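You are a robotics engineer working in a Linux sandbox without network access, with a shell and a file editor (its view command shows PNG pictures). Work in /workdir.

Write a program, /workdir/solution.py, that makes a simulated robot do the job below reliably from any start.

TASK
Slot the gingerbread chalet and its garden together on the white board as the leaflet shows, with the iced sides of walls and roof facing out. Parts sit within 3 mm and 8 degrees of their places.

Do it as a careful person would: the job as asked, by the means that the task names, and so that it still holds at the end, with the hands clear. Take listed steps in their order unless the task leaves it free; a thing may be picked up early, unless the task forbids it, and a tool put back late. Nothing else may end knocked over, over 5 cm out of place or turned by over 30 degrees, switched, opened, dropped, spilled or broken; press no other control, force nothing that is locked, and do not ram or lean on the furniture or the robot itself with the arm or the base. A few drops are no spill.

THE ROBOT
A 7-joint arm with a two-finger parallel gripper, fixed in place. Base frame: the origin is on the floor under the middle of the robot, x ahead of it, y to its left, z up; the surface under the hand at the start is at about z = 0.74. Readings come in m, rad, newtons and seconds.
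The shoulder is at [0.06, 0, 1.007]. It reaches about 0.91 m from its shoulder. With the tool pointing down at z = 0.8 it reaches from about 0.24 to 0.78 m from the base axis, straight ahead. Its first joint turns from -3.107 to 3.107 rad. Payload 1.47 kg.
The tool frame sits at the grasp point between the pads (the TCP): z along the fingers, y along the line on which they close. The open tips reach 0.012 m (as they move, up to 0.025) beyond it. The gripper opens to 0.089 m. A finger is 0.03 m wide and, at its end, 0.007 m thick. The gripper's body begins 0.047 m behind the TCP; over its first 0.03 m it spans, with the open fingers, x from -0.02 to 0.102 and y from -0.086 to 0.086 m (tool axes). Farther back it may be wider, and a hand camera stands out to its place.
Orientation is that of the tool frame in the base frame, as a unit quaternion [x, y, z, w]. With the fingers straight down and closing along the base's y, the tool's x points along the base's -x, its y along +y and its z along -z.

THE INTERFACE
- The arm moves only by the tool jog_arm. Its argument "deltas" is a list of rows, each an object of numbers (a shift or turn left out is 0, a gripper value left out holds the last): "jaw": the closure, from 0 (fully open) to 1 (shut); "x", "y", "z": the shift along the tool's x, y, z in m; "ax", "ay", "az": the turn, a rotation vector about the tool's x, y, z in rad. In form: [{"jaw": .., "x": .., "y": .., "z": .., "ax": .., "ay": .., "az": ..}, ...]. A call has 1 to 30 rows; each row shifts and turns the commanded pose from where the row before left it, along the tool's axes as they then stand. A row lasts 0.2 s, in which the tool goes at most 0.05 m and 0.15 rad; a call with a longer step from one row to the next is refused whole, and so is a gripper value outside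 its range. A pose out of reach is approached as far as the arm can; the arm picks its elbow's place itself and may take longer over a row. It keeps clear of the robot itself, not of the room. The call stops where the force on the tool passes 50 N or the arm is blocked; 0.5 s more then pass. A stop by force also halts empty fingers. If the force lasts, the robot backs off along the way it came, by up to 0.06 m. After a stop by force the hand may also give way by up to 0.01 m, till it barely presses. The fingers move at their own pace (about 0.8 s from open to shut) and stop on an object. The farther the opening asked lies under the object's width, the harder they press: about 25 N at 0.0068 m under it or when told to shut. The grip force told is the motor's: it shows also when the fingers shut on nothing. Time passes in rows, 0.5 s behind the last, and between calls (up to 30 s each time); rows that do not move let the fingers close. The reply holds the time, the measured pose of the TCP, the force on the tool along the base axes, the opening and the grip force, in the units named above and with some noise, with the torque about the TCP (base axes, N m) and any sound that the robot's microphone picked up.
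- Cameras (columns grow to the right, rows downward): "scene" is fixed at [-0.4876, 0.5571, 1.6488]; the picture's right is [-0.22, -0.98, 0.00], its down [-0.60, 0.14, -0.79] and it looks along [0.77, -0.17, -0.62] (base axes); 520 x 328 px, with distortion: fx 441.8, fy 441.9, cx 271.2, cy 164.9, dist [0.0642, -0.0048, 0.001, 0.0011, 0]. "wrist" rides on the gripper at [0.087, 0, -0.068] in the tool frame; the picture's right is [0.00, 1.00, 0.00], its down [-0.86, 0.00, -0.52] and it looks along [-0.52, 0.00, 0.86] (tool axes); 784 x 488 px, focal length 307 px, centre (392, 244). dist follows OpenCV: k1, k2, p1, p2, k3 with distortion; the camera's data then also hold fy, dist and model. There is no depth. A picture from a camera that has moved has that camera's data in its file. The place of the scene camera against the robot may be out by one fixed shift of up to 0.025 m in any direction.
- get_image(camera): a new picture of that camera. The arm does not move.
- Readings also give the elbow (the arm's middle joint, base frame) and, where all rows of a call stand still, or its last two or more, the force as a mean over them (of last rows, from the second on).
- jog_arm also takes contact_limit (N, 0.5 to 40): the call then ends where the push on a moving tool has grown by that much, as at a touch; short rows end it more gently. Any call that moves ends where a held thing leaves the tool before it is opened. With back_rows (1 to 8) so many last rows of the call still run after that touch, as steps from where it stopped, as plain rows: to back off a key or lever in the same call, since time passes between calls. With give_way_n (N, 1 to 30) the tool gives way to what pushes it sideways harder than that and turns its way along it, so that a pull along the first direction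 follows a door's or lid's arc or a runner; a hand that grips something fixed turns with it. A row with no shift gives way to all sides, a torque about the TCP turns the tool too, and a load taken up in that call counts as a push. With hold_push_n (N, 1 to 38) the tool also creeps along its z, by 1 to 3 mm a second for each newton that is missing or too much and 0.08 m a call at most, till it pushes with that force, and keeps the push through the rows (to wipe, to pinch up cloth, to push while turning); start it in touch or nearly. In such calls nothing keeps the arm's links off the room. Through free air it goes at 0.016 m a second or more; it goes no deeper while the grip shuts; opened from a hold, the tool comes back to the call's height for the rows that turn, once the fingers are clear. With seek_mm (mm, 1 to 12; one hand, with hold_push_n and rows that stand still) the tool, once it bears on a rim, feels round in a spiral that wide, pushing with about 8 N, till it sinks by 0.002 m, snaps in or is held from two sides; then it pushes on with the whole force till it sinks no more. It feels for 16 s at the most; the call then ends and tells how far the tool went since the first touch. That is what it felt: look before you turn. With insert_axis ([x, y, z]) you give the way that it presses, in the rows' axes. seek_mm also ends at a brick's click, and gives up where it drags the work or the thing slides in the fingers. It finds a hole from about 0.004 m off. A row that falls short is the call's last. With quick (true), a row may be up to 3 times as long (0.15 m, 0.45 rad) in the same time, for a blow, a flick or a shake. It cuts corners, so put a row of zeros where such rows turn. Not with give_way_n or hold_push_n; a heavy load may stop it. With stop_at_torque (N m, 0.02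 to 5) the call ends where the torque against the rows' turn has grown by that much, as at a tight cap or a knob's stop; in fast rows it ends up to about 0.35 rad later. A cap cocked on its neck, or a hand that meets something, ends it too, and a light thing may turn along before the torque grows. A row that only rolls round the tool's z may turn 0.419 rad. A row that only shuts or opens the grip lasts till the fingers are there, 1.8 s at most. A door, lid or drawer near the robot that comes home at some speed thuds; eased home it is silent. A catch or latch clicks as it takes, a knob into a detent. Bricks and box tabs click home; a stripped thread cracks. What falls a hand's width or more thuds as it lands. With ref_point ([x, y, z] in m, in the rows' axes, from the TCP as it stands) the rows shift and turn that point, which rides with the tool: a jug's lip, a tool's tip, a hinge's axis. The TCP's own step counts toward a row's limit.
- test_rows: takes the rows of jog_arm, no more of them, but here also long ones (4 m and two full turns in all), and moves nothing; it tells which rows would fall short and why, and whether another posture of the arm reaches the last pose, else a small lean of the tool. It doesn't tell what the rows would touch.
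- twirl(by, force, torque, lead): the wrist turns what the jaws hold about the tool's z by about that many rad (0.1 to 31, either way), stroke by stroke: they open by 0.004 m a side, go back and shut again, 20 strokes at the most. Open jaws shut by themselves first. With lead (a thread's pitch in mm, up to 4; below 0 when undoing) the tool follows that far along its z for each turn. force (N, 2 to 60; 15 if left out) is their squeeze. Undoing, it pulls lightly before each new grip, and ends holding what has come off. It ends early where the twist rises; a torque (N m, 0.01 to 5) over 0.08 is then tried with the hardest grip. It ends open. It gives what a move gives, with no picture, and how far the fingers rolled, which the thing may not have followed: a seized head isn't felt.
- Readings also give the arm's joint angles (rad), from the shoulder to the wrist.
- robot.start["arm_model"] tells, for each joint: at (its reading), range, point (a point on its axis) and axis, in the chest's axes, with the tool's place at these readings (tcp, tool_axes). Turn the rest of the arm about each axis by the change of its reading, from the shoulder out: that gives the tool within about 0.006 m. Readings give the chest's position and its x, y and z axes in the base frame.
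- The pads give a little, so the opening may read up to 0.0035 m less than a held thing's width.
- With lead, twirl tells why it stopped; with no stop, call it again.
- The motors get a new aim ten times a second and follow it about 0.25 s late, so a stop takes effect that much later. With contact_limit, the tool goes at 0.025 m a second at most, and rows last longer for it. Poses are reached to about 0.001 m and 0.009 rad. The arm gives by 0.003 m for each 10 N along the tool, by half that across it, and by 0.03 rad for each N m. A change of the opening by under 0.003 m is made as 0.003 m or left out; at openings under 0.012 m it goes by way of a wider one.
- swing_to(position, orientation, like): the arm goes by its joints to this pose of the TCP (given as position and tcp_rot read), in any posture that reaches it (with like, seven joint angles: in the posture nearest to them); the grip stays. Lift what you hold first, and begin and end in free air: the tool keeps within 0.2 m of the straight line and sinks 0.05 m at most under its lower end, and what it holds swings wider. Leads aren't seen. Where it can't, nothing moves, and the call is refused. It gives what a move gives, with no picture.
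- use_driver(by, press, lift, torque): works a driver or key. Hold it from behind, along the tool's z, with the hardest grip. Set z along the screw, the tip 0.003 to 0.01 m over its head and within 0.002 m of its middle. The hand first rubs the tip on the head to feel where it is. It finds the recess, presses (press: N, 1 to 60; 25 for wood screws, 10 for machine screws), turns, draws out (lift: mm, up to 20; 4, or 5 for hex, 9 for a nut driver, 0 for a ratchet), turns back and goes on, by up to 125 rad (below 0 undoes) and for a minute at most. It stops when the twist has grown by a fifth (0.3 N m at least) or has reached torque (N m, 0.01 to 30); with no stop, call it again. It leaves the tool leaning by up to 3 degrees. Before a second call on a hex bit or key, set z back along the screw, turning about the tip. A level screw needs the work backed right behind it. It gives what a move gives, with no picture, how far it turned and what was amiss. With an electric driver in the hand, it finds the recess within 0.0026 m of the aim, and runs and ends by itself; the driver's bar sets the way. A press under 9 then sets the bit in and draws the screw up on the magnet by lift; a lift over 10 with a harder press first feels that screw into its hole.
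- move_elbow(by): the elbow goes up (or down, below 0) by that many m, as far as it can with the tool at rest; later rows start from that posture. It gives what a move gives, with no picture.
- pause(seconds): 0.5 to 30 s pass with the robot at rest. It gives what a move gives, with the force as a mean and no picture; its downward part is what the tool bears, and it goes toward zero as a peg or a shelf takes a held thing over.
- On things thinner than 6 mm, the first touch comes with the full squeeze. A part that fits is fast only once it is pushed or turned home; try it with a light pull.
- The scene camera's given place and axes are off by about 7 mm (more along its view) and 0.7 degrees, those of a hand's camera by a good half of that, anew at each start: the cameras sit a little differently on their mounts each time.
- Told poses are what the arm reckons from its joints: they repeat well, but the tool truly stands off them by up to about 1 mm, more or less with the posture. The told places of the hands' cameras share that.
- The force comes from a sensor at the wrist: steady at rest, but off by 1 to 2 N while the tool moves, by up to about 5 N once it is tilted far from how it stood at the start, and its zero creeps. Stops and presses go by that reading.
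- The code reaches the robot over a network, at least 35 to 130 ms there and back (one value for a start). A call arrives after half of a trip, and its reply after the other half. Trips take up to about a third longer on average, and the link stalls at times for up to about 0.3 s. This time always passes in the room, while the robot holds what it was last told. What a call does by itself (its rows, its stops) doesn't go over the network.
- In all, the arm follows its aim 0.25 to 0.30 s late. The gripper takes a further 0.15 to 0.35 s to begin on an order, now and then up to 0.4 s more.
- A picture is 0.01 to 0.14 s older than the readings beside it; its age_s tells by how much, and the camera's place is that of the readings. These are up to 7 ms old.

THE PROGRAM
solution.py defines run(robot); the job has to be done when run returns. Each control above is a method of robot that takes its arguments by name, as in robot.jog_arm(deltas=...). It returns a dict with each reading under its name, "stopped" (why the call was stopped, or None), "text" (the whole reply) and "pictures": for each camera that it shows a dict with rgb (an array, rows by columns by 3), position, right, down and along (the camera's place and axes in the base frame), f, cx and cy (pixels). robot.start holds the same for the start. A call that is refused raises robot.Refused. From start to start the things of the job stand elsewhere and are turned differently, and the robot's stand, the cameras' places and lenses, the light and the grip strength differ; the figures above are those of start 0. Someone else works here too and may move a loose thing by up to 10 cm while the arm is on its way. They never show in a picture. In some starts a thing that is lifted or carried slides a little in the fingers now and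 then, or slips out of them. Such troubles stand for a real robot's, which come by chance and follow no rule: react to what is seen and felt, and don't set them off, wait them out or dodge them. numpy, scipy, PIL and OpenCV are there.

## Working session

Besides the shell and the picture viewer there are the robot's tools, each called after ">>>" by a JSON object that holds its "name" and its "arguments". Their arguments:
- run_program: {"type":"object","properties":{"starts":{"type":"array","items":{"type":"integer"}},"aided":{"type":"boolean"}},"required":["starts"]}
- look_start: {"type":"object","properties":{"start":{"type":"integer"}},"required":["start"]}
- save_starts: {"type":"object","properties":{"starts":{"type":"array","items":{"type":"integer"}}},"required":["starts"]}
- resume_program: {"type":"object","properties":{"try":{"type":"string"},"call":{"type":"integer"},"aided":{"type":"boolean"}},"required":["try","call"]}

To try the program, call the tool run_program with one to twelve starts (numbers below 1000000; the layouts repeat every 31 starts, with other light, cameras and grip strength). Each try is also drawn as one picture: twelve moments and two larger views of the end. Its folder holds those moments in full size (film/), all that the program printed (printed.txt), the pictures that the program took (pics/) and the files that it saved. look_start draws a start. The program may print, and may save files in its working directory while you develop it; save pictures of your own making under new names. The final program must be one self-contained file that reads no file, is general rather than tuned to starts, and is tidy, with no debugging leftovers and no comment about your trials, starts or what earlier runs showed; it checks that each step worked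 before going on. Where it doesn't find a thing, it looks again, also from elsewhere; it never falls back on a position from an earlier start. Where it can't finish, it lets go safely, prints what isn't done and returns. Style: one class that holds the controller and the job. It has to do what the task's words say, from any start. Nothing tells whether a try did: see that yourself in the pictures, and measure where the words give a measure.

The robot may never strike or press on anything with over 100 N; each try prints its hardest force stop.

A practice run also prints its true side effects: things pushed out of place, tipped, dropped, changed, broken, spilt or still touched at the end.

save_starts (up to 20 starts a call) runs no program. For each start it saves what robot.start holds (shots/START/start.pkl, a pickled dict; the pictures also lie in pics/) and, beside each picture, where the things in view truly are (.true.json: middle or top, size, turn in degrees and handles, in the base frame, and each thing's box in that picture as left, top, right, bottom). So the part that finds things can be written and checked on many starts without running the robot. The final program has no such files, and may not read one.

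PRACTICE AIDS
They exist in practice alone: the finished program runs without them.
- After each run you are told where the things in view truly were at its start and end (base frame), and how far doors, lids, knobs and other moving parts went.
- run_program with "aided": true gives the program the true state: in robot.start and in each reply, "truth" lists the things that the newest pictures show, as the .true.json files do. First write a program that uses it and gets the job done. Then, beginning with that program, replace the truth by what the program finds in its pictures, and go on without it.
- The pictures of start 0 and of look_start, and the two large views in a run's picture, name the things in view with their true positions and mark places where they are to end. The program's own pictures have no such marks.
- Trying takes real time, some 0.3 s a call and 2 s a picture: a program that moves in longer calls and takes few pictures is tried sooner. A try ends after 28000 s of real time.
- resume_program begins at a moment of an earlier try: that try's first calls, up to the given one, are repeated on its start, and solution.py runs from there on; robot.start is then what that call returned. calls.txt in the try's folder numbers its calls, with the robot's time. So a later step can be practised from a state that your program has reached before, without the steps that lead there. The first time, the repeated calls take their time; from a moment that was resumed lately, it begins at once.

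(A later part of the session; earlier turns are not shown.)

```bash
cd /workdir && cat src/40_job.py
```

```text
    # ------------------------------------------------------------------ handling

    def clasp(self, part, width):
        """Closes on a part just hard enough to carry it, since all the parts are soft.

        The fingers land a little differently each time, so they try again rather than ask for more.
        Walls and gables, and a fir from edge to edge, give least; they get the most patience."""
        way, edgewise = HANDLING[part.kind], part.kind in FIRS and width > 2 * HANDLING[part.kind].width
        pinch, firm, patience, stride = ((0.7 * MM, 1.5, 3, 0.5 * MM) if edgewise else
                                         (way.pinch, 2.6, 9, MM) if part.kind in ICED else (way.pinch, 1.9, 1, MM))
        weak, least = 0, 0.75 * min(way.width, width)
        for _ in range(24):
            self.set_jaw(width - pinch)
            self.log('clasp', self.opening * 1000, self.squeeze, self.force)  #DEV
            if self.squeeze > 7:
                width += 0.2 * MM
            elif self.squeeze > (firm if weak < 7 else min(firm, 1.9)):
                return
            elif self.squeeze < 0.35 * min(firm, 1.9) and width > way.width + MM:
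                width -= stride
            else:
                weak += 1
                width -= 0.3 * MM * (weak > patience)
            self.set_jaw(width + 2 * ROOM)
            if width < least:
                break
        part.base, part.seat = None, None
        raise Astray(part)

    def check_hold(self):
        if self.held is not None and (self.squeeze < 0.8 or self.reply["stopped"]):
            self.rest()
            self.log('hold?', self.opening * 1000, self.squeeze)  #DEV
            if self.squeeze < 0.8:
                raise Trouble(f"the {self.held.kind} slipped out of the fingers")

    def overlap(self, part, M, axis):
        """How far the hand at this pose has to go along the axis to be past the part."""
        return (cloud([part]) @ axis).max() - (hand_corners(M, self.opening) @ axis).min()

    def pick(self, take):
        """Takes a part after measuring it from above and again from close by."""
        part, axis = take.part, take.axis
        goal = part.pose @ inv(take.grip)
        self.mind_posture()
        self.set_jaw(take.width + 2 * ROOM)
        over = self.overlap(part, goal, axis) + 0.02
        over, out = (max(over, SLANT), SLANT) if axis[2] < 0.95 else (over, 0.018)
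        self.travel(shifted(goal, axis * over))
        views = []
        for close in (False, True):
            views.append(self.look())
            if not self.track(part, views if part.kind in SMALL else views[-1:]) and (close or axis[2] > 0.95):
                raise Astray(part)
            self.log('  pick', self.versus(part))  #DEV
            goal = part.pose @ inv(take.grip)
            self.descend(shifted(goal, axis * 3 * MM) if close else within_reach(shifted(goal, axis * over)), part)
        if self.creep(goal, -axis, 1.5) > 0.5 * MM:
            self.move(shifted(self.aim, axis * 1.5 * MM))
        self.clasp(part, take.width)
        self.grip = squared(inv(self.tool) @ part.pose, part.kind)
        self.origin = thing_of(part.kind, part.pose, part.base, part.base and inv(part.base.pose) @ part.pose)
        if part.kind in LONG and not self.fallen(part):
            self.vacant.append(part.pose)
        self.held, self.held_width, part.base, part.seat = part, take.width, None, None
        if not self.move(within_reach(shifted(self.aim, axis * out)), step=0.004, limit=5):
            self.check_hold()
            raise Trouble(f"the {part.kind} does not come free")
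        self.check_hold()

    def insert(self, plan):
        """Feels the held part into its seat, shifted or turned a little each time that it stays on the rim."""
        part, way = self.held, HANDLING[self.held.kind]

        def above(height):
            return lifted(frame, height) @ plan.turn @ inv(self.grip)

        def measure(first=False, touched=False):
            self.check_hold()
            view = self.look()
            self.measure_grip(view, first, touched)
            found = self.measure_seat(view, part.kind, plan.base, plan.seat)
            self.log('  held', self.versus(part), 'board', self.versus(plan.base), 'to go', untwist(inv(found @ plan.turn) @ part.pose) * 1000)  #DEV
            return found

        frame, rim = plan.base.pose @ plan.seat, way.entry
        self.travel(above(rim + 0.025))
        frame = measure(first=True)
        self.descend(above(rim + 0.018))
        grip = self.grip
        for nudge in NUDGES:
            frame = measure(touched=nudge.any())
            axis, across = frame[:3, 2], self.tool[:3, 1]
            frame = shifted(frame, nudge[:2] @ [np.cross(axis, across), across]) @ pose(R=rot(0, 0, nudge[2]))
            self.descend(above(rim + 0.004))
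            self.creep(above(plan.short - 2.5 * MM), -axis, *((1.0, 2 * MM) if part.kind in SMALL else (1.6, 3.5 * MM)))
            reckoned, frame = part.pose, measure(touched=True)
            height = max((inv(frame) @ M)[2, 3] for M in (reckoned, part.pose))
            self.log('  DOWN', part.kind, nudge * 1000, height * 1000, 'short', plan.short * 1000)  #DEV
            if height < max(way.guided, plan.short + 0.7 * MM):
                return axis
            rim = min(way.entry, height + 0.003)
            self.move(shifted(self.aim, axis * (rim + 0.008 - height)), step=0.004)
            if norm(rotvec(inv(grip) @ self.grip)) > 0.2:
                break
        raise Trouble(f"the {part.kind} does not go in")

    def release(self, axis, room=7 * MM):
        """Opens the fingers by so much and draws them back; a plank first slides down between them."""
        part, width = self.held, max(self.held_width, self.opening)
        for play in (1.5 * MM, room)[part.kind != "plank":]:
            self.set_jaw(width + play)
        self.held = None
        self.move(within_reach(shifted(self.aim, axis * max(0.05, self.overlap(part, self.tool, axis) + 0.012))),
                  step=0.01, settle=1)

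    def press(self, part, frame, height, rub):
        """Pushes a part down its seat with the closed fingertips; returns how high it felt in the end.

        While it stays high they rub it across in steps of this shift, which rights a part that is cocked."""
        self.set_jaw(0.0)
        axis, top = frame[:3, 2], lifted(frame, part.shape.points[:, 2].max() + tip_length(0.0))
        goals = [top @ pose(R=downward(turn) @ rot(0, pitch, 0)) for turn in (0, PI) for pitch in (0, -0.2, 0.2)]
        goal = min(goals, key=lambda M: strain(M) + norm(rotvec(inv(self.tool) @ M)))
        start, end = shifted(goal, axis * (height + 0.004)), shifted(goal, -axis * 4.5 * MM)
        self.travel(shifted(start, axis * 0.02))
        self.descend(shifted(start, axis * 0.02))
        self.rest()
        free = self.force
        self.descend(start)
        felt = self.creep(end, -axis, 2.5) - 4.5 * MM
        for _ in range(12):
            if felt < 1.5 * MM or not rub.any() or norm(self.force - free) > 5:
                break
            self.move(shifted(self.aim, rub))
            end = shifted(end, rub)
            felt = self.creep(end, -axis, 1.0, free=free) - 4.5 * MM
        self.log('  PRESSED', felt * 1000)  #DEV
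        self.move(within_reach(shifted(self.aim, axis * 0.04)), step=0.01, settle=1)
        return felt

    def secure(self, part):
        """Checks that a part which was let go is down in its seat, and presses it down if in doubt."""
        view = self.look()
        frame = self.measure_seat(view, part.kind, part.base, part.seat)
        if self.sits(part, frame, [view], 0.72, 1.8 * MM):
            return
        way = HANDLING[part.kind]
        height = max(way.guided, way.short) + 3 * MM
        uphill = np.copysign(MM, frame[2, 1]) * frame[:3, 1] * (part.kind in LONG)
        for side in (0, 1, -1, 1):
            height = self.press(part, frame, height, side * uphill)
            if -4 * MM < height < 1.5 * MM:
                return
            if height < 0:
                break
        part.base, part.seat, part.pose = None, None, lifted(frame, max(height, 0.0))
        if height < 0 or part.kind in SMALL or part.kind in LONG:
            raise Astray(part)
        raise Trouble(f"the {part.kind} sticks above its seat")

    def place(self, plan):
        """Puts the held part on its seat; it stays in the hand if the board or rack has to be found again.

        Over a whole fir the fingers open past the prongs of its lower half, which would wedge between their tips."""
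        part = self.held
        try:
            axis = self.insert(plan)
        except Astray:
            self.reconsider(plan.base)
            axis = self.insert(plan)
        self.release(axis, (15 if part.kind == "white_fir" and plan.base is self.board else 7) * MM)
        part.pose = plan.base.pose @ plan.seat @ plan.turn
        if part.kind in SMALL and plan.base is not self.board:
            self.relocate(part)
        else:
            part.base, part.seat = plan.base, plan.seat @ plan.turn
            self.secure(part)

    def set_down(self, M):
        """Lowers the held part onto the table at this pose and lets it go."""
        part, goal = self.held, M @ inv(self.grip)
        self.travel(goal)
        self.descend(shifted(goal, UP * 0.02))
        self.creep(shifted(goal, -UP * 3 * MM), -UP, 0.5)
        self.release(-goal[:3, 2] if part.kind in LONG else UP)
        part.pose = M

    def put_back(self):
        """Returns the held part to its slot, or lays it on a free spot if it was loose or did not go back before."""
        part, origin = self.held, self.origin
        if origin.base is not None:
            slot = Record(base=origin.base, seat=origin.seat, turn=np.eye(4), short=0.0)
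            origin.base = None if part.kind in RESTS else origin.base
            return self.place(slot)
        lying = resting(part.kind, np.eye(3) if part.kind in LONG else origin.pose[:3, :3]).pose
        places = [origin.pose] + [spot @ lying for spot in self.spots(part)] * int(part.kind in RESTS)
        self.set_down(min(places, key=lambda M: self.room_to_lay(part, M, [M @ inv(self.grip)], self.opening)))

    def drag(self, part):
        """Slides a lying part, with the closed fingertips on its top, to where it is easier to take."""
        shift = self.plan_drag(part)
        self.log('DRAG', shift)  #DEV
        if shift is None:
            return False
        self.mind_posture()
        self.set_jaw(0.0)
        for measured in (False, True):
            touch = self.fingering(part, shift)
            if touch is None:
                raise Trouble(f"the {part.kind} is out of reach")
            self.travel(lifted(touch, -SLANT))
            self.descend(lifted(touch, -SLANT))
            if not measured and not self.track(part, [self.look()]):
                raise Astray(part)
        self.descend(lifted(shifted(touch, UP * 4 * MM), -6 * MM))
        self.descend(shifted(touch, UP * 5 * MM))
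        count = int(np.ceil(norm(shift) / 0.02))
        for _ in range(count):
            self.creep(shifted(self.aim, UP * -14 * MM), -UP, 2.5)
            self.move(shifted(self.aim, shift / count), step=0.005)
            part.pose = shifted(part.pose, shift / count)
            if not self.move(shifted(self.aim, UP * 2 * MM)):
                break
        self.move(within_reach(shifted(self.aim, UP * 0.01)), step=0.005)
        self.set_jaw(0.012)
        self.move(within_reach(shifted(self.aim, UP * 0.04)), step=0.02)
        self.relocate(part)
        return True

    def stop_over(self, part, anyway=False):
        """Lifts a part out to a free spot, where it can be taken properly."""
        plan = self.plan_stopover(part, anyway)
        self.log('STOPOVER', plan and (plan[0].cost, plan[0].crowding, plan[0].width, plan[0].axis, plan[1][:3, 3]))  #DEV
        if plan:
            self.pick(plan[0])
            self.set_down(plan[1])
            self.relocate(part)
        return plan is not None

    def turn_over(self, plank):
        """Lays a plank that is face down on a free spot, face up."""
        plan = self.plan_turnover(plank) if plank.face_down else None
        self.log('TURNOVER', plan and (plan[0].cost, plan[0].crowding, plan[1][:3, 3]))  #DEV
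        if plan:
            take, spot = plan
            path = turning_path(spot)
            self.pick(take)
            self.travel(path[0])
            self.descend(shifted(path[0], UP * 0.01))
            self.move(*path, step=0.005, turn=0.04, limit=8)
            self.release(UP)
            plank.pose = spot
            self.relocate(plank)
        return plan is not None

    def park(self, part):
        """Stands a loose part in a free slot of a rack."""
        plan = self.plan_parking(part)
        if plan:
            self.carry(plan)
        return plan is not None

    def push_home(self, part):
        """Presses on a plank or beam that lies loose but almost in its seat."""
        for place in self.open_seats(part.kind):
            if norm((inv(self.board.pose @ place) @ part.pose)[:3, 3]) < 0.012 and not part.face_down:
                part.base, part.seat, part.pose = self.board, place, self.board.pose @ place
                self.mend(part)
                return True
        return False

    def move_aside(self, part):
        return (part.kind in SMALL and self.park(part)) or self.stop_over(part, anyway=True)

    # ------------------------------------------------------------------ the job

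    def steps_left(self):
        """The steps of the leaflet that are not done, each with its seats that are still empty."""
        for name, kind, seats in STEPS:
            taken = [t.seat[:3, 3] for t in self.things if t.kind == kind and t.base and t.base is self.board]
            empty = [place for place in seats if all(norm(place[:3, 3] - other) > MM for other in taken)]
            if empty:
                yield Record(name=name, kind=kind, seats=empty)

    def open_seats(self, kind):
        """The seats that parts of this kind are to fill next."""
        return next((step.seats for step in self.steps_left() if step.kind == kind), [])

    def fallen(self, part):
        """Whether a big part is neither in a rack nor flat and face up on the table."""
        if part.kind in LONG:
            return part.face_down or part.pose[2, 3] > self.table + 3 * MM
        return part.base is None and part.kind not in SMALL

    def carry(self, plan):
        self.log('PLAN', plan.take.part.kind, plan.cost, plan.short * 1000, untwist(plan.take.grip), plan.base.kind)  #DEV
        self.pick(plan.take)
        self.place(plan)

    def advance(self, kind):
        """Puts a part of this kind on its seat, or makes way for that; a fallen part comes first."""
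        parts = [t for t in self.things if t.kind == kind and t.base is not self.board]
        if self.lost_house() or not parts:
            self.sweep()
            if self.lost_house() or not any(t.kind == kind and t.base is not self.board for t in self.things):
                raise Lost("board" if self.lost_house() else kind)
            return
        if kind == "plank" and any(self.park(small) for place in self.open_seats(kind)
                                   for small in self.small_ones_by(thing_of(kind, self.board.pose @ place), 0.035)):
            return
        parts = [part for part in parts if self.fallen(part)] or parts
        plan = cheapest(self.plan_onward(part) for part in parts
                        if self.fallen(part) or not self.small_ones_by(part, 3 * MM))
        remedies = [(remedy, small) for part in parts if not self.fallen(part)
                    for small in self.small_ones_by(part, 0.04) for remedy in (self.park, self.stop_over)]
        for part in parts:
            flat = kind in LONG and not self.fallen(part)
            ways = (self.drag, self.stop_over) if flat else (self.turn_over, self.stop_over, self.drag)
            remedies += [(remedy, part) for remedy in ways if part.base is None]
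        if plan is None:
            remedies = [(self.push_home, part) for part in parts if kind in LONG] + remedies
            remedies += [(self.move_aside, other) for part in parts for other in self.neighbours(part)]
        if (plan is None or plan.cost > 11) and any(remedy(part) for remedy, part in remedies):
            return
        if plan is None:
            raise Astray(parts[0])
        self.carry(plan)

    def recover(self, trouble):
        """Empties the hand after a step that went wrong and looks for what is no longer where it was."""
        print(trouble)
        self.log('TROUBLE', trouble)  #DEV
        self.rest()
        part = self.held
        if part is not None and self.squeeze > 0.8:
            self.put_back()
            for doubtful in () if isinstance(trouble, Astray) else self.inspect():
                self.mend(doubtful)
        elif part is not None:
            self.held = None
            self.back_off()
            self.relocate(part)
        else:
            self.back_off()
        if isinstance(trouble, Astray):
            self.reconsider(trouble.thing)

    def back_off(self):
        """Draws the empty fingers back along themselves, and shuts them far enough to leave the camera a free view."""
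        if self.tool[2, 3] < self.table + 0.2:
            self.move(within_reach(self.aim @ pose(-0.04 * UP)), step=0.01)
        self.move(within_reach(shifted(self.aim, UP * max(0.0, self.safe_height(self.aim) - self.aim[2, 3]))))
        self.set_jaw(0.012)

    def persist(self, action, finished):
        """Repeats an action until the work is finished, recovering from what goes wrong; False if it never is."""
        troubles, trouble = 0, None
        for _ in range(20):
            try:
                if trouble is not None:
                    self.recover(trouble)
                trouble = None
                self.checkpoint()  #DEV
                if finished():
                    return True
                action()
            except (Trouble, self.robot.Refused) as raised:
                troubles, trouble = troubles + (4 if isinstance(raised, Lost) else 1), raised
                if troubles > 6:
                    print(trouble)
                    break
        return False

    def next_step(self):
        return next((step.name for step in self.steps_left()), None)

    def assemble(self):
        """Takes the steps in their order, going back to one that came undone; True once all are done."""
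        for _ in range(3 * len(STEPS)):
            step = next(self.steps_left(), None)
            if step is None or not self.persist(lambda: self.advance(step.kind), lambda: self.next_step() != step.name):
                break
        return self.next_step() is None

    def inspect(self):
        """Looks at the chalet from all sides; returns the parts that do not show in their seats.

        The icing of the roof has edges enough to pass for a chimney, so that has to show its colours too."""
        views = self.close_views(apply(self.board.pose, [0, -0.01, 0.04]))
        self.track(self.board, views)

        def shows(part):
            self.log('  share', part.kind, colour_share(part, views, without(self.things, [part])))  #DEV
            return (self.sits(part, self.board.pose @ part.seat, views, 0.55, 3.5 * MM)
                    and (part.kind != "chimney" or colour_share(part, views, without(self.things, [part])) > 0.47))

        return [part for part in self.group(self.board)[:-1] if part.kind not in ICED and not shows(part)]

    def mend(self, part):
        """Sees to a part that did not show in its seat.

        The roof may pass for the chimney from above, and half a fir for both by touch; these get a second look."""
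        self.set_jaw(0.012)
        self.look_at(middle(part), 0.17, PI, 0.0)
        self.secure(part)
        if part.kind in ("chimney", "white_fir") and any(doubtful is part for doubtful in self.inspect()):
            part.base, part.seat = None, None
            raise Astray(part)

    def finish(self):
        """Checks the finished work and mends it; True if all is well in the end."""
        doubtful = []
        if not self.persist(lambda: doubtful.append(self.inspect()), lambda: bool(doubtful)):
            return False
        parts = doubtful[0]
        return self.persist(lambda: self.mend(parts.pop()), lambda: not parts) and self.assemble()

    def let_go(self):
        """Lays down what is still held and lifts the hand clear."""
        with contextlib.suppress(Trouble, self.robot.Refused):
            if self.held is not None:
                self.put_back()
        with contextlib.suppress(Trouble, self.robot.Refused):
            if self.held is not None and self.squeeze > 0.8:
                self.creep(shifted(self.aim, UP * (self.table - self.aim[2, 3])), -UP, 1.0)
                self.release(UP)
            self.back_off()

    def build(self):
        self.take_posture()
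        self.set_jaw(0.012)
        done = self.persist(self.survey, lambda: self.surveyed) and self.assemble() and self.finish()
        self.let_go()
        print("done" if done else "not done: " + (", ".join(step.name for step in self.steps_left()) or "final check"))

    def checkpoint(self):  #DEV
        __import__('pickle').dump({k: v for k, v in vars(self).items() if k not in ('robot', 'reply')}, open(f'state{self.reply["t"]:07.1f}.pkl', 'wb'))  #DEV


def run(robot):
    ChaletBuilder(robot).build()
```

```bash
cd /workdir && cat src/07_kit.py
```

```text
def handling(carrier, width, pinch, height, depths, spins, entry, guided, slides=(0,), short=0.0):
    """How a part is gripped and fitted, from millimetres.

    The fingers close to pinch under its width, reach one of the depths below the given height and may
    slide along it.  It looks the same in so many spins.  It meets its carrier at entry above its seat,
    stands by itself from guided above it on, and may be let go short of it if the fingers have no room."""
    return Record(carrier=carrier, width=width * MM, pinch=pinch * MM, point=UP * height * MM,
                  depths=np.array(depths) * MM, spins=spins, entry=entry * MM, guided=guided * MM,
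                  slides=np.array(slides) * MM, short=short * MM)


HANDLING = dict(wall=handling("board", 8, 0.8, 52, (22, 13), 2, 9, 4.5),
                gable=handling("wall", 8, 0.8, 92, (33, 27), 2, 52, 20),
                plank=handling("gable", 30.7, 2.0, 8, (6.5,), 2, 9, 4.5, (0, -8, 8, -16, 16), 7),
                beam=handling("gable", 18, 1.9, 13, (6,), 2, 9, 4.5, (0, -8, 8, -16, 16), 3),
                chimney=handling("beam", 21, 1.6, 27, (14, 9), 4, 9, 4.5, (0, -8, 8)),
                red_fir=handling("board", 6, 1.3, 64, (35, 28), 2, 9, 4.5),
                white_fir=handling("red_fir", 6, 1.3, 64, (13,), 2, 64, 25, short=16),
                toadstool=handling("board", 26, 1.8, 21.5, (11,), 24, 9, 4.5, (0, -8, 8)))
SMALL = dict(chimney=np.radians(86), toadstool=np.radians(73))
ICED, LONG, FIRS = ("wall", "gable"), ("plank", "beam"), ("red_fir", "white_fir")
FIR_RESTS = [(PI / 2, 0, 0), (0, 0, 0), (0, np.radians(105.6), 0)]
RESTS = {"plank": [(0, 0, 0)], "beam": [(0, 0, 0)], "white_fir": FIR_RESTS, "red_fir": FIR_RESTS + [(0, 0.464, 0)],
         **{kind: [(0, 0, 0), (0, tilt, 0), (PI, 0, 0)] for kind, tilt in SMALL.items()}}
LEANS = np.radians([0, 15, -15, 29, -29, 48, -48, 4, -4, 8, -8, 21, -21, 38, -38])
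CELL, BRANCHES, ROOF = 2 * MM, 39 * MM, 50 * MM
TURNING, COCKED = np.radians(55), np.radians(25)
DOTS = np.array([(-21, 0, 5), (21, 0, 5)]) * MM
HOLES = dict(plank=[-GABLE_Y, GABLE_Y], beam=[0.0])
PAD_CORNER = np.array([-13, 0, 23.2]) * MM
KIT = ["wall_rack", "fir_rack", "plank", "plank", "plank", "plank", "beam", "chimney", "toadstool"]
LEAST_MERIT = dict(board=0.27, wall_rack=0.33, fir_rack=0.33, wall=0.2, gable=0.2, plank=0.2, beam=0.4, chimney=0.3,
                   red_fir=0.3, white_fir=0.3, toadstool=0.3)


def seat(x, y, z, yaw=0.0, slope=0.0):
    return pose(np.array([x, y, z]) * MM, rot(0, slope, 0) @ rot(0, 0, yaw))


STEPS = [("side walls", "wall", [seat(s * WALL_X, HOUSE_Y, 0, s * PI / 2) for s in (-1, 1)]),
         ("gables", "gable", [seat(0, HOUSE_Y - GABLE_Y, 0), seat(0, HOUSE_Y + GABLE_Y, 0, PI)]),
         *[(f"{row} roof planks", "plank", [seat(s * x, HOUSE_Y, z, PI / 2, s * PITCH) for s in (-1, 1)])
           for row, (x, z) in zip(("lower", "upper"), PEGS)],
         ("ridge beam", "beam", [seat(0, HOUSE_Y, RIDGE_Z, PI / 2)]),
         ("chimney", "chimney", [seat(0, HOUSE_Y, RIDGE_Z + 13)]),
         ("red-dotted fir halves", "red_fir", [seat(s * 97, -62, 0) for s in (-1, 1)]),
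         ("white-dotted fir halves", "white_fir", [seat(s * 97, -62, 0, PI / 2) for s in (-1, 1)]),
         ("toadstool", "toadstool", [seat(36, -72, 0)])]
PARKING = [seat(0, y, 0) for y in (-67.5, 22.5, 67.5)]
NUDGES = np.array([(0, 0, 0), (1, 0, 0), (-1, 0, 0), (0, 0.9, 0), (0, -0.9, 0), (0, 0, 1), (0, 0, -1), (2, 0, 0),
                   (-2, 0, 0)]) * [MM, MM, 0.011]


def middle(thing):
    return apply(thing.pose, thing.shape.middle)


def cloud(things):
    return np.vstack([apply(t.pose, t.shape.points) for t in things] + [np.zeros((0, 3))])


def same(one, other):
    """Whether two sightings are of one thing."""
    return one.kind == other.kind and norm(middle(one) - middle(other)) < 7 * MM


def ends_agree(kind, fit):
    """Whether the edges across a long thing fit too; those along it would do so wherever it had slid lengthwise."""
    return fit.crosswise >= (1.25 - fit.support if kind in RACKS else 0.55 if kind in LONG else 0.0)


def lifted(M, height):
    """The pose moved along its own z."""
    return M @ pose(UP * height)


def spins(kind):
    count = HANDLING[kind].spins
    return [rot(0, 0, 2 * PI * k / count) for k in range(count)]


def new_group(kind):
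    """A thing with all that it holds at the outset; the thing itself comes last."""
    root = thing_of(kind, np.eye(4))
    return [thing_of(part, seat(*at), root, seat(*at)) for part, *at in RACKS.get(kind, [])] + [root]


def layouts(group):
    """The ways in which a group may be met on the table, each a list of things in a level frame."""
    root = group[-1]
    return [moved(group, resting(root.kind, rot(turn)).pose @ inv(root.pose))
            for turn in RESTS.get(root.kind, [(0, 0, 0)])[:2]]


def beyond(outline, point):
    """How far a point lies outside an outline, seen from above; below zero inside it."""
    return -cv2.pointPolygonTest(outline, (float(point[0]), float(point[1])), True)


def outline_gap(thing, points):
    """How near the points come to the thing, seen from above."""
    outline = cv2.convexHull(cloud([thing])[:, :2].astype(np.float32))
    near = points[norm(level(points - middle(thing))) < thing.shape.radius + 0.05][::3]
    return min((beyond(outline, point) for point in near), default=0.05)


def slot_darkness(board, view):
    """How much darker than their surroundings the board's slots look at this pose."""
    slots = np.array([(s * x, y + dy, -1) for s in (-1, 1) for x, y, reach in ((WALL_X, HOUSE_Y, 18), (97, -62, 0))
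                      for dy in (-reach, 0, reach)]) * MM
    shade = [np.log(pixels(view.smooth, project(view, apply(board, slots + offset))[0], 1) + 5)
             for offset in ([0, 0, 0], [0.016, 0.008, 0])]
    return np.mean(shade[1] - shade[0])


def icing_on(part, side, views, others):
    """On how many samples a face of a wall, gable or plank is seen, and whether it is piped with icing."""
    u, v = (w.ravel() for w in np.meshgrid(np.arange(-30, 30.1, 1.5), np.arange(-13.5, 13.6, 1.3)))
    if part.kind == "plank":
        points, normal, contrast = np.c_[u, v, np.full(u.size, 8.3)], UP, 2.5
    else:
        points, normal, contrast = np.c_[u, np.full(u.size, side * 4.3), 30 + 1.15 * v], np.array([0, side, 0]), 1.8
    points, best = apply(part.pose, points * MM), (0, False)
    for view in views:
        facing = unit(view.camera[:3, 3] - points) @ part.pose[:3, :3] @ normal > 0.25
        shown = facing & in_sight(view, points, [part] + others)
        if shown.sum() > best[0]:
            blue = pixels(view.smooth, project(view, points[shown])[0], 2) + 8
            best = (int(shown.sum()), np.percentile(blue, 93) > contrast * np.percentile(blue, 25))
            icing_on.last = np.percentile(blue, 93) / np.percentile(blue, 25)  #DEV
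    return best


def iced_side(part, views, others):
    """The side of a wall's or gable's y on which its icing is, or 0 if the views don't tell."""
    (count, iced), side = max((icing_on(part, side, views, others), side) for side in (-1, 1))
    return 0 if count < 680 else side if iced else -side


def upward(part):
    """The way in which a part is lifted: square to the face of a plank or beam, else straight up."""
    return part.pose[:3, 2] if part.kind in LONG else UP


def branch_grips(fir):
    """The ways to take a lying fir by the tips of its middle branches; best are those that can stand it up."""
    for spin, side, slant in itertools.product(spins(fir.kind), (-1, 1), np.radians([30, 38, 46, 54, 62, 75, 90])):
        R = rot(-slant, 0, 0) @ downward(-side * PI / 2)
        corner = np.array([0, -2.3, np.interp(slant, np.radians([30, 62, 75, 90]), [21, 25.5, 29, 46])]) * MM
        M = fir.pose @ pose(R=spin) @ pose(corner - R @ [-side * 15.2 * MM, 0, tip_length(BRANCHES)], R)
        if M[2, 2] < -0.45:
            yield 1 + 6 * (slant - 0.8) ** 2 if slant < 1.2 else 8, M, BRANCHES


def face_grips(fir):
    """The ways to take a fir that stands, on its foot or on its side; best are those that can stand it upright."""
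    width = HANDLING[fir.kind].width
    for spin, pitch, bite in itertools.product(spins(fir.kind), np.radians(np.arange(-150, 151, 10)), (2, -5)):
        R = fir.pose[:3, :3] @ spin @ downward(0) @ rot(0, pitch, 0)
        if abs(R[2, 1]) < 0.25 and R[2, 2] < -0.5:
            M = pose(apply(fir.pose, UP * 28 * MM) + (bite * MM - tip_length(width)) * R[:, 2], R)
            yield 3 * (1 + R[2, 2]) + (bite < 0) + (pitch ** 2 if abs(pitch) < 1.1 else 8), M, width


def outline_grips(fir):
    """The ways to lift a lying fir by the tips of a pair of branches or by its foot and its top, askew if need be."""
    points, foot = cloud([fir]), -9 * (fir.kind == "red_fir")
    pairs = [[(-x, 0, z), (x, 0, z)] for x, z in FIR_SIDE[1:6:2]] + [[(x, 0, foot), (x, 0, 64)] for x in (-6, 6)]
    holds = [(0, s * MM) for s in (0, 5, -5, 10, -10)]
    holds += [(s * np.radians(pitch), s * 15.2 * MM) for pitch in (15, 30, 45, 55) for s in (1, -1)]
    for ends, side, share, (pitch, slide) in itertools.product(apply(fir.pose, np.array(pairs) * MM), (-1, 1),
                                                               (1, 0.5, 0), holds):
        line = side * unit(ends[1] - ends[0])
        askew = abs(line[2]) * (1 - share)
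        if abs(line[2]) < 0.6 and (share == 1 or askew > 0.05):
            y = unit(line * [1, 1, share])
            down = unit(y[2] * y - UP)
            R = np.c_[np.cross(y, down), y, down] @ rot(0, pitch, 0)
            tips = ends.mean(0) + (np.ptp(ends @ down) / 2 + 2.3 * MM) * down + slide * R[:, 0]
            along, across, beyond_tips = ((points - tips) @ R).T
            across = across[(abs(along) < 17 * MM) & (beyond_tips < MM)]
            width = np.ptp(across)
            if width < np.ptp(ends @ y) + 6 * MM * askew + MM:
                M = pose(tips + (across.min() + width / 2) * y - tip_length(width) * R[:, 2], R)
                yield 8 + abs(width - 0.045) / 0.01 + 2 * pitch ** 2 + abs(slide) / 0.015 + 5 * askew, M, width


def grips(part):
    """The ways to take a part so that it can be fitted, each as cost, tool pose and width.

    From overhead the camera would not see the toadstool's peg."""
    way = HANDLING[part.kind]
    point, tip = apply(part.pose, way.point), tip_length(way.width)
    for spin, pitch in itertools.product(spins(part.kind), np.radians(np.arange(-70, 71, 10))):
        R = part.pose[:3, :3] @ spin @ downward(0) @ rot(0, pitch, 0)
        x, y, z = upward(part) @ R
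        if abs(y) > 0.2 or R[2, 2] > -0.45 or (abs(pitch) > 0.4 and part.kind not in SMALL):
            continue
        for (rank, depth), slide in itertools.product(enumerate(way.depths), way.slides):
            bite = (depth - slide * x - 15.5 * MM * abs(x)) / -z
            if bite > 4 * MM or (bite > 0 and part.kind not in SMALL):
                cost = 3 * pitch ** 2 + 2 * abs(pitch) + 3 * (1 + z) + 10 * y ** 2
                cost += 0.3 * rank + abs(slide) / 0.025 + 8 * (part.kind == "toadstool" and pitch > 0.1)
                yield cost, pose(point + (bite - tip) * R[:, 2] - slide * R[:, 0], R), way.width


def long_grips(part):
    """The ways to lift a plank or beam, square to one of its faces or else with a hand that is more upright."""
    size, depth = np.ptp(part.shape.points, axis=0), HANDLING[part.kind].depths[0]
    pitches = np.radians([0, 25, -25, 40, -40, 55, -55])
    for roll, spin, pitch in itertools.product((0, 1, -1), spins(part.kind), pitches):
        width, height = size[1:][::-1 if roll else 1]
        face = part.pose @ pose(part.shape.middle, rot(roll * PI / 2, 0, 0) @ spin) @ pose(UP * (height / 2 - depth))
        R = downward(0) @ rot(0, pitch, 0)
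        steepness = -face[2, :3] @ R[:, 2]
        if steepness > (max(face[2, 2] + 0.05, 0.7) if pitch or roll and face[2, 2] < 0.7 else 0.45):
            corner = R @ [-15.5 * MM * np.sign(pitch), 0, tip_length(width)]
            for slide, rise in itertools.product(np.arange(-48, 49, 12) * MM, (0, 2)):
                cost = (slide / 0.025) ** 2 + 2 * rise + 3 * abs(pitch) + 4 * abs(roll) + 6 * (1 - steepness)
                yield cost, face @ pose([slide, 0, rise * MM] - corner, R), width


def rough_grips(part):
    """The ways to lift a loose part at all, each as cost, tool pose and width."""
    points = cloud([part])
    if part.kind in FIRS:
        yield from itertools.chain(face_grips(part), branch_grips(part), outline_grips(part))
    elif part.kind in LONG:
        yield from long_grips(part)
    if part.kind not in SMALL:
        return
    lying = abs(part.pose[2, 2]) < 0.7
    pitches = np.radians([0, 15, -15, 25, 40, 55])
    for heading, pitch, (rise, slide) in itertools.product(np.arange(36) * PI / 18, pitches,
                                                           ((0, 0), (4, 0), (2, -7), (2, 7))):
        R = downward(heading) @ rot(0, pitch, 0)
        across = (points - middle(part)) @ R[:, 1]
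        width = np.ptp(across)
        tips = middle(part) + (across.min() + width / 2) * R[:, 1] + 0.011 * R[:, 2] + slide * MM * R[:, 0]
        tips[2] = max(tips[2], points[:, 2].min() + (1.8 + 15.5 * abs(R[2, 0])) * MM) + rise * MM
        askew = (R[:, 1] @ part.pose[:3, 2 if lying else 0]) ** 2
        cost = 2 * pitch ** 2 + rise / 4 + abs(slide) / 7 + 1.5 * askew * lying + 12 * askew * (1 - askew)
        yield cost, pose(tips - tip_length(width) * R[:, 2], R), width


def laying(take):
    """The pose over a free spot in which a part is let go, and the one in which it then stays.

    A fir is stood up if the grip allows, or else falls flat; so does a plank or beam that is tipped off its edge."""
    kind, R = take.part.kind, take.part.pose[:3, :3]
    if kind in LONG and abs(take.grip[2, 1]) > 0.5:
        return shifted(resting(kind, rot(-0.8 * take.grip[2, 1], 0, 0)).pose, UP * 4 * MM), resting(kind).pose
    if kind in LONG or (kind in FIRS and take.width < BRANCHES + MM and take.grip[2, 2] < -0.45):
        R = np.eye(3)
    elif kind in FIRS:
        axis, slope = np.copysign(1, R[2, 1]) * unit(np.cross(R[:, 1], UP)), np.arccos(min(abs(R[2, 1]), 1.0))
        return [resting(kind, rot(axis * turn) @ R).pose for turn in (max(0.0, slope - 1.1), slope)]
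    elif R[2, 2] < -0.5:
        R = rot(R @ take.grip[1, :3]) @ R
    return resting(kind, R).pose, resting(kind, R).pose


def steep(take):
    """Whether a small part would be seen so much from the side that its distance is hard to tell."""
    return take.part.kind in SMALL and take.grip[2, 2] > -0.9


def turning_grips(plank):
    """The ways to take a plank, leaning far over and with a corner of the pads, so that it can be turned over."""
    for spin in spins("plank"):
        R = spin @ downward(PI) @ rot(0, TURNING, 0)
        yield 0.0, plank.pose @ pose(spin @ [-0.025, 0, 0.0046] - R @ PAD_CORNER, R), HANDLING["plank"].width


def turning_path(spot):
    """Tool poses that stand such a plank on its far end, past upright, and let it pivot in the pads until it lies."""
    slopes, pitches = np.linspace(PI - 2 * TURNING, 0.2, 6), np.linspace(-TURNING, -0.43, 6)
    return [spot @ pose(np.array([0.09 * np.cos(slope) - 0.065, 0, 0.09 * np.sin(slope) + 0.004]) - R @ PAD_CORNER, R)
            for slope, pitch in zip(slopes, pitches) for R in [downward(PI) @ rot(0, pitch, 0)]]


def squared(grip, kind):
    """A part's pose in the hand once the pads have lined it up."""
    normal = max((grip[:3, :3] @ spin[:, 1] for spin in spins(kind)), key=lambda n: n[1])
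    if normal[1] < 0.97:
        return grip
    R = rot(np.cross(normal, [0, 1, 0])) @ grip[:3, :3]
    point = HANDLING[kind].point
    return pose(apply(grip, point) * [1, 0, 1] - R @ point, R)
```

```bash
cd /workdir && cat src/10_motion.py
```

```text
SHOULDER = np.array([0.06, 0.0, 1.007])
TABLE_GUESS = 0.74
STRAIGHT = 0.645
ROOM = 4.5 * MM
SLANT = 0.06
SCATTER = 0.4 * MM


def azimuth(p):
    return np.arctan2(p[1] - SHOULDER[1], p[0] - SHOULDER[0])


def radius_of(p):
    return norm(level(p - SHOULDER))


def polar(az, radius, z):
    return np.array([SHOULDER[0] + radius * np.cos(az), SHOULDER[1] + radius * np.sin(az), z])


def lean_and_heading(R):
    """Splits tool axes into a lean (rotation vector) and the heading of the upright tool."""
    axis = np.array([R[1, 2], -R[0, 2], 0.0])
    lean = unit(axis) * np.arctan2(norm(axis), -R[2, 2])
    x = rot(-lean) @ R[:3, 0]
    return lean, np.arctan2(-x[1], -x[0])


def winding(M):
    """The heading counted from the outward direction; the last joint is centred at pi."""
    return (lean_and_heading(M)[1] - azimuth(M[:3, 3])) % (2 * PI)


def stretch(M):
    """Distance from the shoulder to the wrist at this tool pose; the arm is straight at 0.65."""
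    flange = M[:3, 3] - 0.247 * M[:3, 2] - SHOULDER
    along = flange @ M[:3, 2]
    return np.hypot(along, norm(flange - along * M[:3, 2]) - 0.076)


def within_reach(M):
    """The pose, drawn toward the robot as far as the arm needs."""
    while stretch(M) > STRAIGHT - 5 * MM and radius_of(M[:3, 3]) > 0.3:
        M = shifted(M, -2 * MM * unit(level(M[:3, 3] - SHOULDER)))
    return M


def cramp(M):
    """Above zero where the wrist comes too near the robot's body, or so near to straight that it may turn over."""
    flange = M[:3, 3] - 0.247 * M[:3, 2] - SHOULDER
    tilt = np.arctan2(M[:3, 2] @ unit(level(flange)), -M[2, 2])
    out, up = norm(level(flange)) - 0.076 * np.cos(tilt), flange[2] - 0.076 * np.sin(tilt)
    span = np.hypot(out, up)
    bend = 1.35 + np.arctan2(up, out) - np.arccos(np.clip((span + 0.0347 / span) / 0.7024, -1, 1)) - tilt
    nearest = min(radius_of(p) for p in apply(M, [(0, 0, -0.25), (0.1, 0, -0.07)]))
    return max((0.22 - nearest) / 0.05, (0.3 - bend) / 0.15)


def strain(M):
    """How awkward a tool pose is for the arm; infinite if it is out of reach."""
    if stretch(M) > STRAIGHT:
        return np.inf
    return sum(max(0.0, x) ** 2 for x in ((stretch(M) - 0.61) / 0.025, (abs(winding(M) - PI) - 2.0) / 0.55, cramp(M)))


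def trespass(M, area):
    """A cost for a hand that sticks out of the area that is known to be clear."""
    corners = apply(M, list(itertools.product((-0.04, 0.11), (-0.06, 0.06), (-0.06,))))
    return (max(0.0, *(beyond(area, corner) - 0.04 for corner in corners)) / 0.05) ** 2


def repetition(M, blocked):
    """A cost for a grip that is much like one on the way to which the hand met something."""
    return sum(5 * (M[:3, 1] @ other[:3, 1]) ** 8 for other in blocked if norm(M[:3, 3] - other[:3, 3]) < 0.025)


def cheapest(plans):
    return min(filter(None, plans), key=lambda plan: plan.cost, default=None)


class Trouble(Exception):
    """A step did not work out."""


class Lost(Trouble):
    """A thing does not show anywhere."""

    def __init__(self, kind):
        super().__init__(f"no {kind} is in sight")


class Astray(Trouble):
    """A thing is not where it was."""

    def __init__(self, thing):
        super().__init__(f"the {thing.kind} is not where it was")
        self.thing = thing


class ChaletBuilder:
    def __init__(self, robot):
        self.robot, self.arm = robot, robot.start["arm_model"]
        self.things, self.board, self.missing, self.vacant, self.blocked = [], None, [], [], []
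        self.held = self.held_width = self.grip = self.origin = None
        self.note(robot.start)
        self.aim, self.doubt = self.tool.copy(), SCATTER ** 2
        self.mount = inv(self.tool) @ self.told_camera(robot.start["pictures"]["wrist"])
        self.mount_error = np.eye(4)
        self.table = TABLE_GUESS
        self.white, self.surveyed = None, False

    # ------------------------------------------------------------------ moving

    def note(self, reply):
        self.reply = reply
        self.note_tool(pose(reply["position"], Rotation.from_quat(reply["tcp_rot"]).as_matrix()))
        self.opening, self.squeeze = reply["opening"], reply["finger_force"]
        self.force = np.array(reply.get("mean force", reply["ft_force"]))
        self.joints = np.array(reply["joint angles"])

    def note_tool(self, M):
        self.tool = M
        if self.held is not None:
            self.held.pose = M @ self.grip

    def rows(self, path, step, turn):
        """Rows that lead from the commanded pose through the poses of the path, and where each ends."""
        rows, ends, at = [], [], self.aim
        for goal in path:
            shift, spin = goal[:3, 3] - at[:3, 3], rotvec(inv(at) @ goal)
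            count = max(1, int(np.ceil(max(norm(shift) / step, norm(spin) / turn) - 1e-6)))
            for _ in range(count):
                rows.append(dict(zip(("x", "y", "z", "ax", "ay", "az"),
                                     map(float, np.r_[shift @ at[:3, :3], spin] / count))))
                at = pose(at[:3, 3] + shift / count, at[:3, :3] @ rot(spin / count))
                ends.append(at)
        return rows, ends

    def move(self, *path, step=0.04, turn=0.14, limit=None, settle=0):
        """Follows the path; False if a touch, a lost part or the arm's reach ended it early."""
        rows, ends = self.rows(path, step, turn)
        length = sum(norm([r["x"], r["y"], r["z"]]) + 0.2 * norm([r["ax"], r["ay"], r["az"]]) for r in rows)
        rows += [{}] * settle
        options = {} if limit is None else dict(contact_limit=float(limit))
        for first in range(0, len(rows), 30):
            self.note(self.robot.jog_arm(deltas=rows[first:first + 30], **options))
            if self.reply["stopped"] or "out of reach" in self.reply["text"]:
                self.log('EARLY', self.reply["stopped"], [l for l in self.reply["text"].split('\n') if 'reach' in l], self.joints, self.opening * 1000, self.squeeze)  #DEV
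                self.aim, self.doubt = self.tool.copy(), MM ** 2
                return False
        self.follow(ends[-1], length)
        return True

    def follow(self, aim, length):
        """Keeps the reckoned command true: it drifts on long ways, while each landing only scatters about it."""
        self.doubt += 4e-6 * length
        gain = self.doubt / (self.doubt + SCATTER ** 2)
        self.aim, self.doubt = aim @ twist(gain * untwist(inv(aim) @ self.tool)), self.doubt * (1 - gain)

    def set_jaw(self, opening):
        self.note(self.robot.jog_arm(deltas=[dict(jaw=float(np.clip(1 - opening / FULL, 0, 1)))]))

    def rest(self):
        self.note(self.robot.pause(seconds=0.5))

    def creep(self, goal, way, limit, leeway=0.0, free=None):
        """Goes along the way to the goal in short steps until the push passes the limit; returns what is left.

        At a slanting touch it steps aside, within the leeway, instead of going on.  If it begins in touch,
        it is told the force that the free hand reads."""
        def left(M):
            return (goal[:3, 3] - M[:3, 3]) @ way

        self.rest()
        free, asides, first = self.force if free is None else free, 0, goal[:3, 3]
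        for _ in range(2 * int(left(self.tool) / MM) + 12):
            if norm(self.force - free) > 0.4:
                self.rest()
            load = self.force - free
            push = -load @ way
            side = load + push * way
            self.log('  creep', left(self.tool) * 1000, (goal[:3, 3] - self.tool[:3, 3] - left(self.tool) * way) * 1000, load, self.squeeze, 'm' * ('mean force' in self.reply))  #DEV
            if norm(load) < 0.4:
                free = free + 0.2 * load
            if left(self.tool) < 0.3 * MM:
                break
            aside = shifted(goal, 0.45 * MM * unit(side))
            if asides < 3 and norm(side) > max(0.45, 0.25 * push) and norm(aside[:3, 3] - first) < leeway:
                goal, step, asides = aside, 0.0, asides + 1
            elif push > limit:
                break
            else:
                step, asides = 0.9 * MM, 0
            if not self.move(shifted(goal, way * (step - left(self.aim)))):
                break
        return left(self.tool)

    def hang(self, M):
        """How far the hand and what it holds reach below the TCP at this pose."""
        points = [hand_corners(M, self.opening)]
        if self.held is not None:
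            points.append(apply(M @ self.grip, self.held.shape.points))
        return M[2, 3] - np.vstack(points)[:, 2].min()

    def safe_height(self, goal):
        """The height at which the hand can go from here to the goal over everything on the table."""
        top = cloud(without(self.things + self.lost_house(), [self.held]))[:, 2].max(initial=self.table + 0.105)
        return top + 0.025 + max(self.hang(self.aim), self.hang(goal))

    def route(self, goal, height):
        """Up and round the robot to above the goal; the last joint never passes its stop."""
        start = self.aim
        (lean0, _), (lean1, _) = lean_and_heading(start), lean_and_heading(goal)
        turn0, turn1 = winding(start), winding(goal)
        if abs(self.joints[6]) > PI / 2:
            turn0 = PI - self.joints[6] + wrap(turn0 - PI + self.joints[6])
        a, b = (np.array([azimuth(M[:3, 3]), radius_of(M[:3, 3]), max(M[2, 3], height), turn, *lean])
                for M, turn, lean in ((start, turn0, lean0), (goal, turn1, lean1)))
        d = b - a
        count = int(np.ceil(max(np.hypot(d[0] * max(a[1], b[1]), norm(d[1:3])) / 0.039,
                                (abs(d[0] + d[3]) + norm(d[4:])) / 0.135, 1)))
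        return [within_reach(pose(polar(*s[:3]), rot(s[4:]) @ downward(s[0] + s[3])))
                for s in a + np.linspace(0, 1, count + 1)[:, None] * d]

    def travel(self, goal, roughly=False):
        """Goes over everything to above the goal, by way of the plain posture if the arm's joints run out."""
        for fresh_posture in (False, True):
            if fresh_posture:
                self.take_posture()
            if self.move(*self.route(goal, self.safe_height(goal)), settle=2):
                return
            if self.reply["stopped"]:
                self.check_hold()
                raise Trouble("the arm was stopped on its way")
        if not roughly:
            raise Trouble("the arm does not get there")

    def descend(self, goal, part=None):
        """Goes to a pose that should be free, stopping at a touch, which casts doubt on the place of the part."""
        if self.move(goal, step=0.01, limit=4, settle=1):
            return
        if part is None:
            self.check_hold()
            raise Trouble("something is in the way")
        self.blocked.append(goal)
        part.base, part.seat = None, None
        raise Astray(part)

    def tool_at(self, joints):
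        """The tool's pose at these joint angles."""
        M = pose(self.reply["chest position"])
        for point, axis, turn in zip(self.arm["point"], self.arm["axis"], joints - self.arm["at"]):
            M = M @ pose(point, rot(turn * np.array(axis))) @ pose(-np.array(point))
        return M @ pose(self.arm["tcp"], np.transpose(self.arm["tool_axes"]))

    def take_posture(self):
        """Swings the arm, a little at a time and with the hand kept high, to its plain posture with the elbow up."""
        self.move(within_reach(shifted(self.aim, UP * max(0.0, self.table + 0.33 - self.aim[2, 3]))))
        plain = np.array([azimuth(self.tool[:3, 3]), -0.2, 0.0, 1.96, 0.0, 1.39, 0.0])
        shares = np.linspace(0, 1, int(np.abs(plain - self.joints).max() / 0.5) + 2)[1:, None]
        paths = [self.joints + shares * (plain - self.joints) - np.sin(PI * shares) * np.eye(7)[1] * back
                 for back in (0.0, 0.2, 0.4, 0.6)]
        for joints in max(paths, key=lambda path: min(self.table + 0.26, *(self.tool_at(q)[2, 3] for q in path))):
            goal = self.tool_at(joints)
            with contextlib.suppress(self.robot.Refused):
                self.note(self.robot.swing_to(position=goal[:3, 3].tolist(), like=joints.tolist(),
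                                              orientation=Rotation.from_matrix(goal[:3, :3]).as_quat().tolist()))
            self.log('  swung', joints, self.joints, self.tool[:3, 3])  #DEV
        self.aim, self.doubt = self.tool.copy(), MM ** 2
        self.log('POSTURE', self.joints)  #DEV

    def mind_posture(self):
        """Goes back to the plain posture if the elbow or the wrist has wandered far from it."""
        if abs(wrap(self.joints[0] - azimuth(self.tool[:3, 3]))) > 1.0 or self.joints[5] < 0:
            self.take_posture()

    def log(self, *a):  #DEV
        with open('log.txt', 'a') as f:  #DEV
            print(self.reply['t'], *[np.round(x, 2) if isinstance(x, (np.ndarray, float)) else x for x in a], file=f)  #DEV

    def versus(self, thing):  #DEV
        names = dict(wall='side wall', gable='gable', plank='plank', beam='beam', red_fir='red-dot', white_fir='white-dot', chimney='chimney', toadstool='toadstool', board='board')  #DEV
        true = [t for t in self.truth or [] if names.get(thing.kind, '?') in t['name']]  #DEV
        if not true: return '?'  #DEV
        t = min(true, key=lambda t: norm(middle(thing) - t['centre']))  #DEV
        return f"err {np.round((middle(thing) - t['centre']) * 1000, 1)} tilt {t['tilt']} yaw {t['yaw']}"  #DEV
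```

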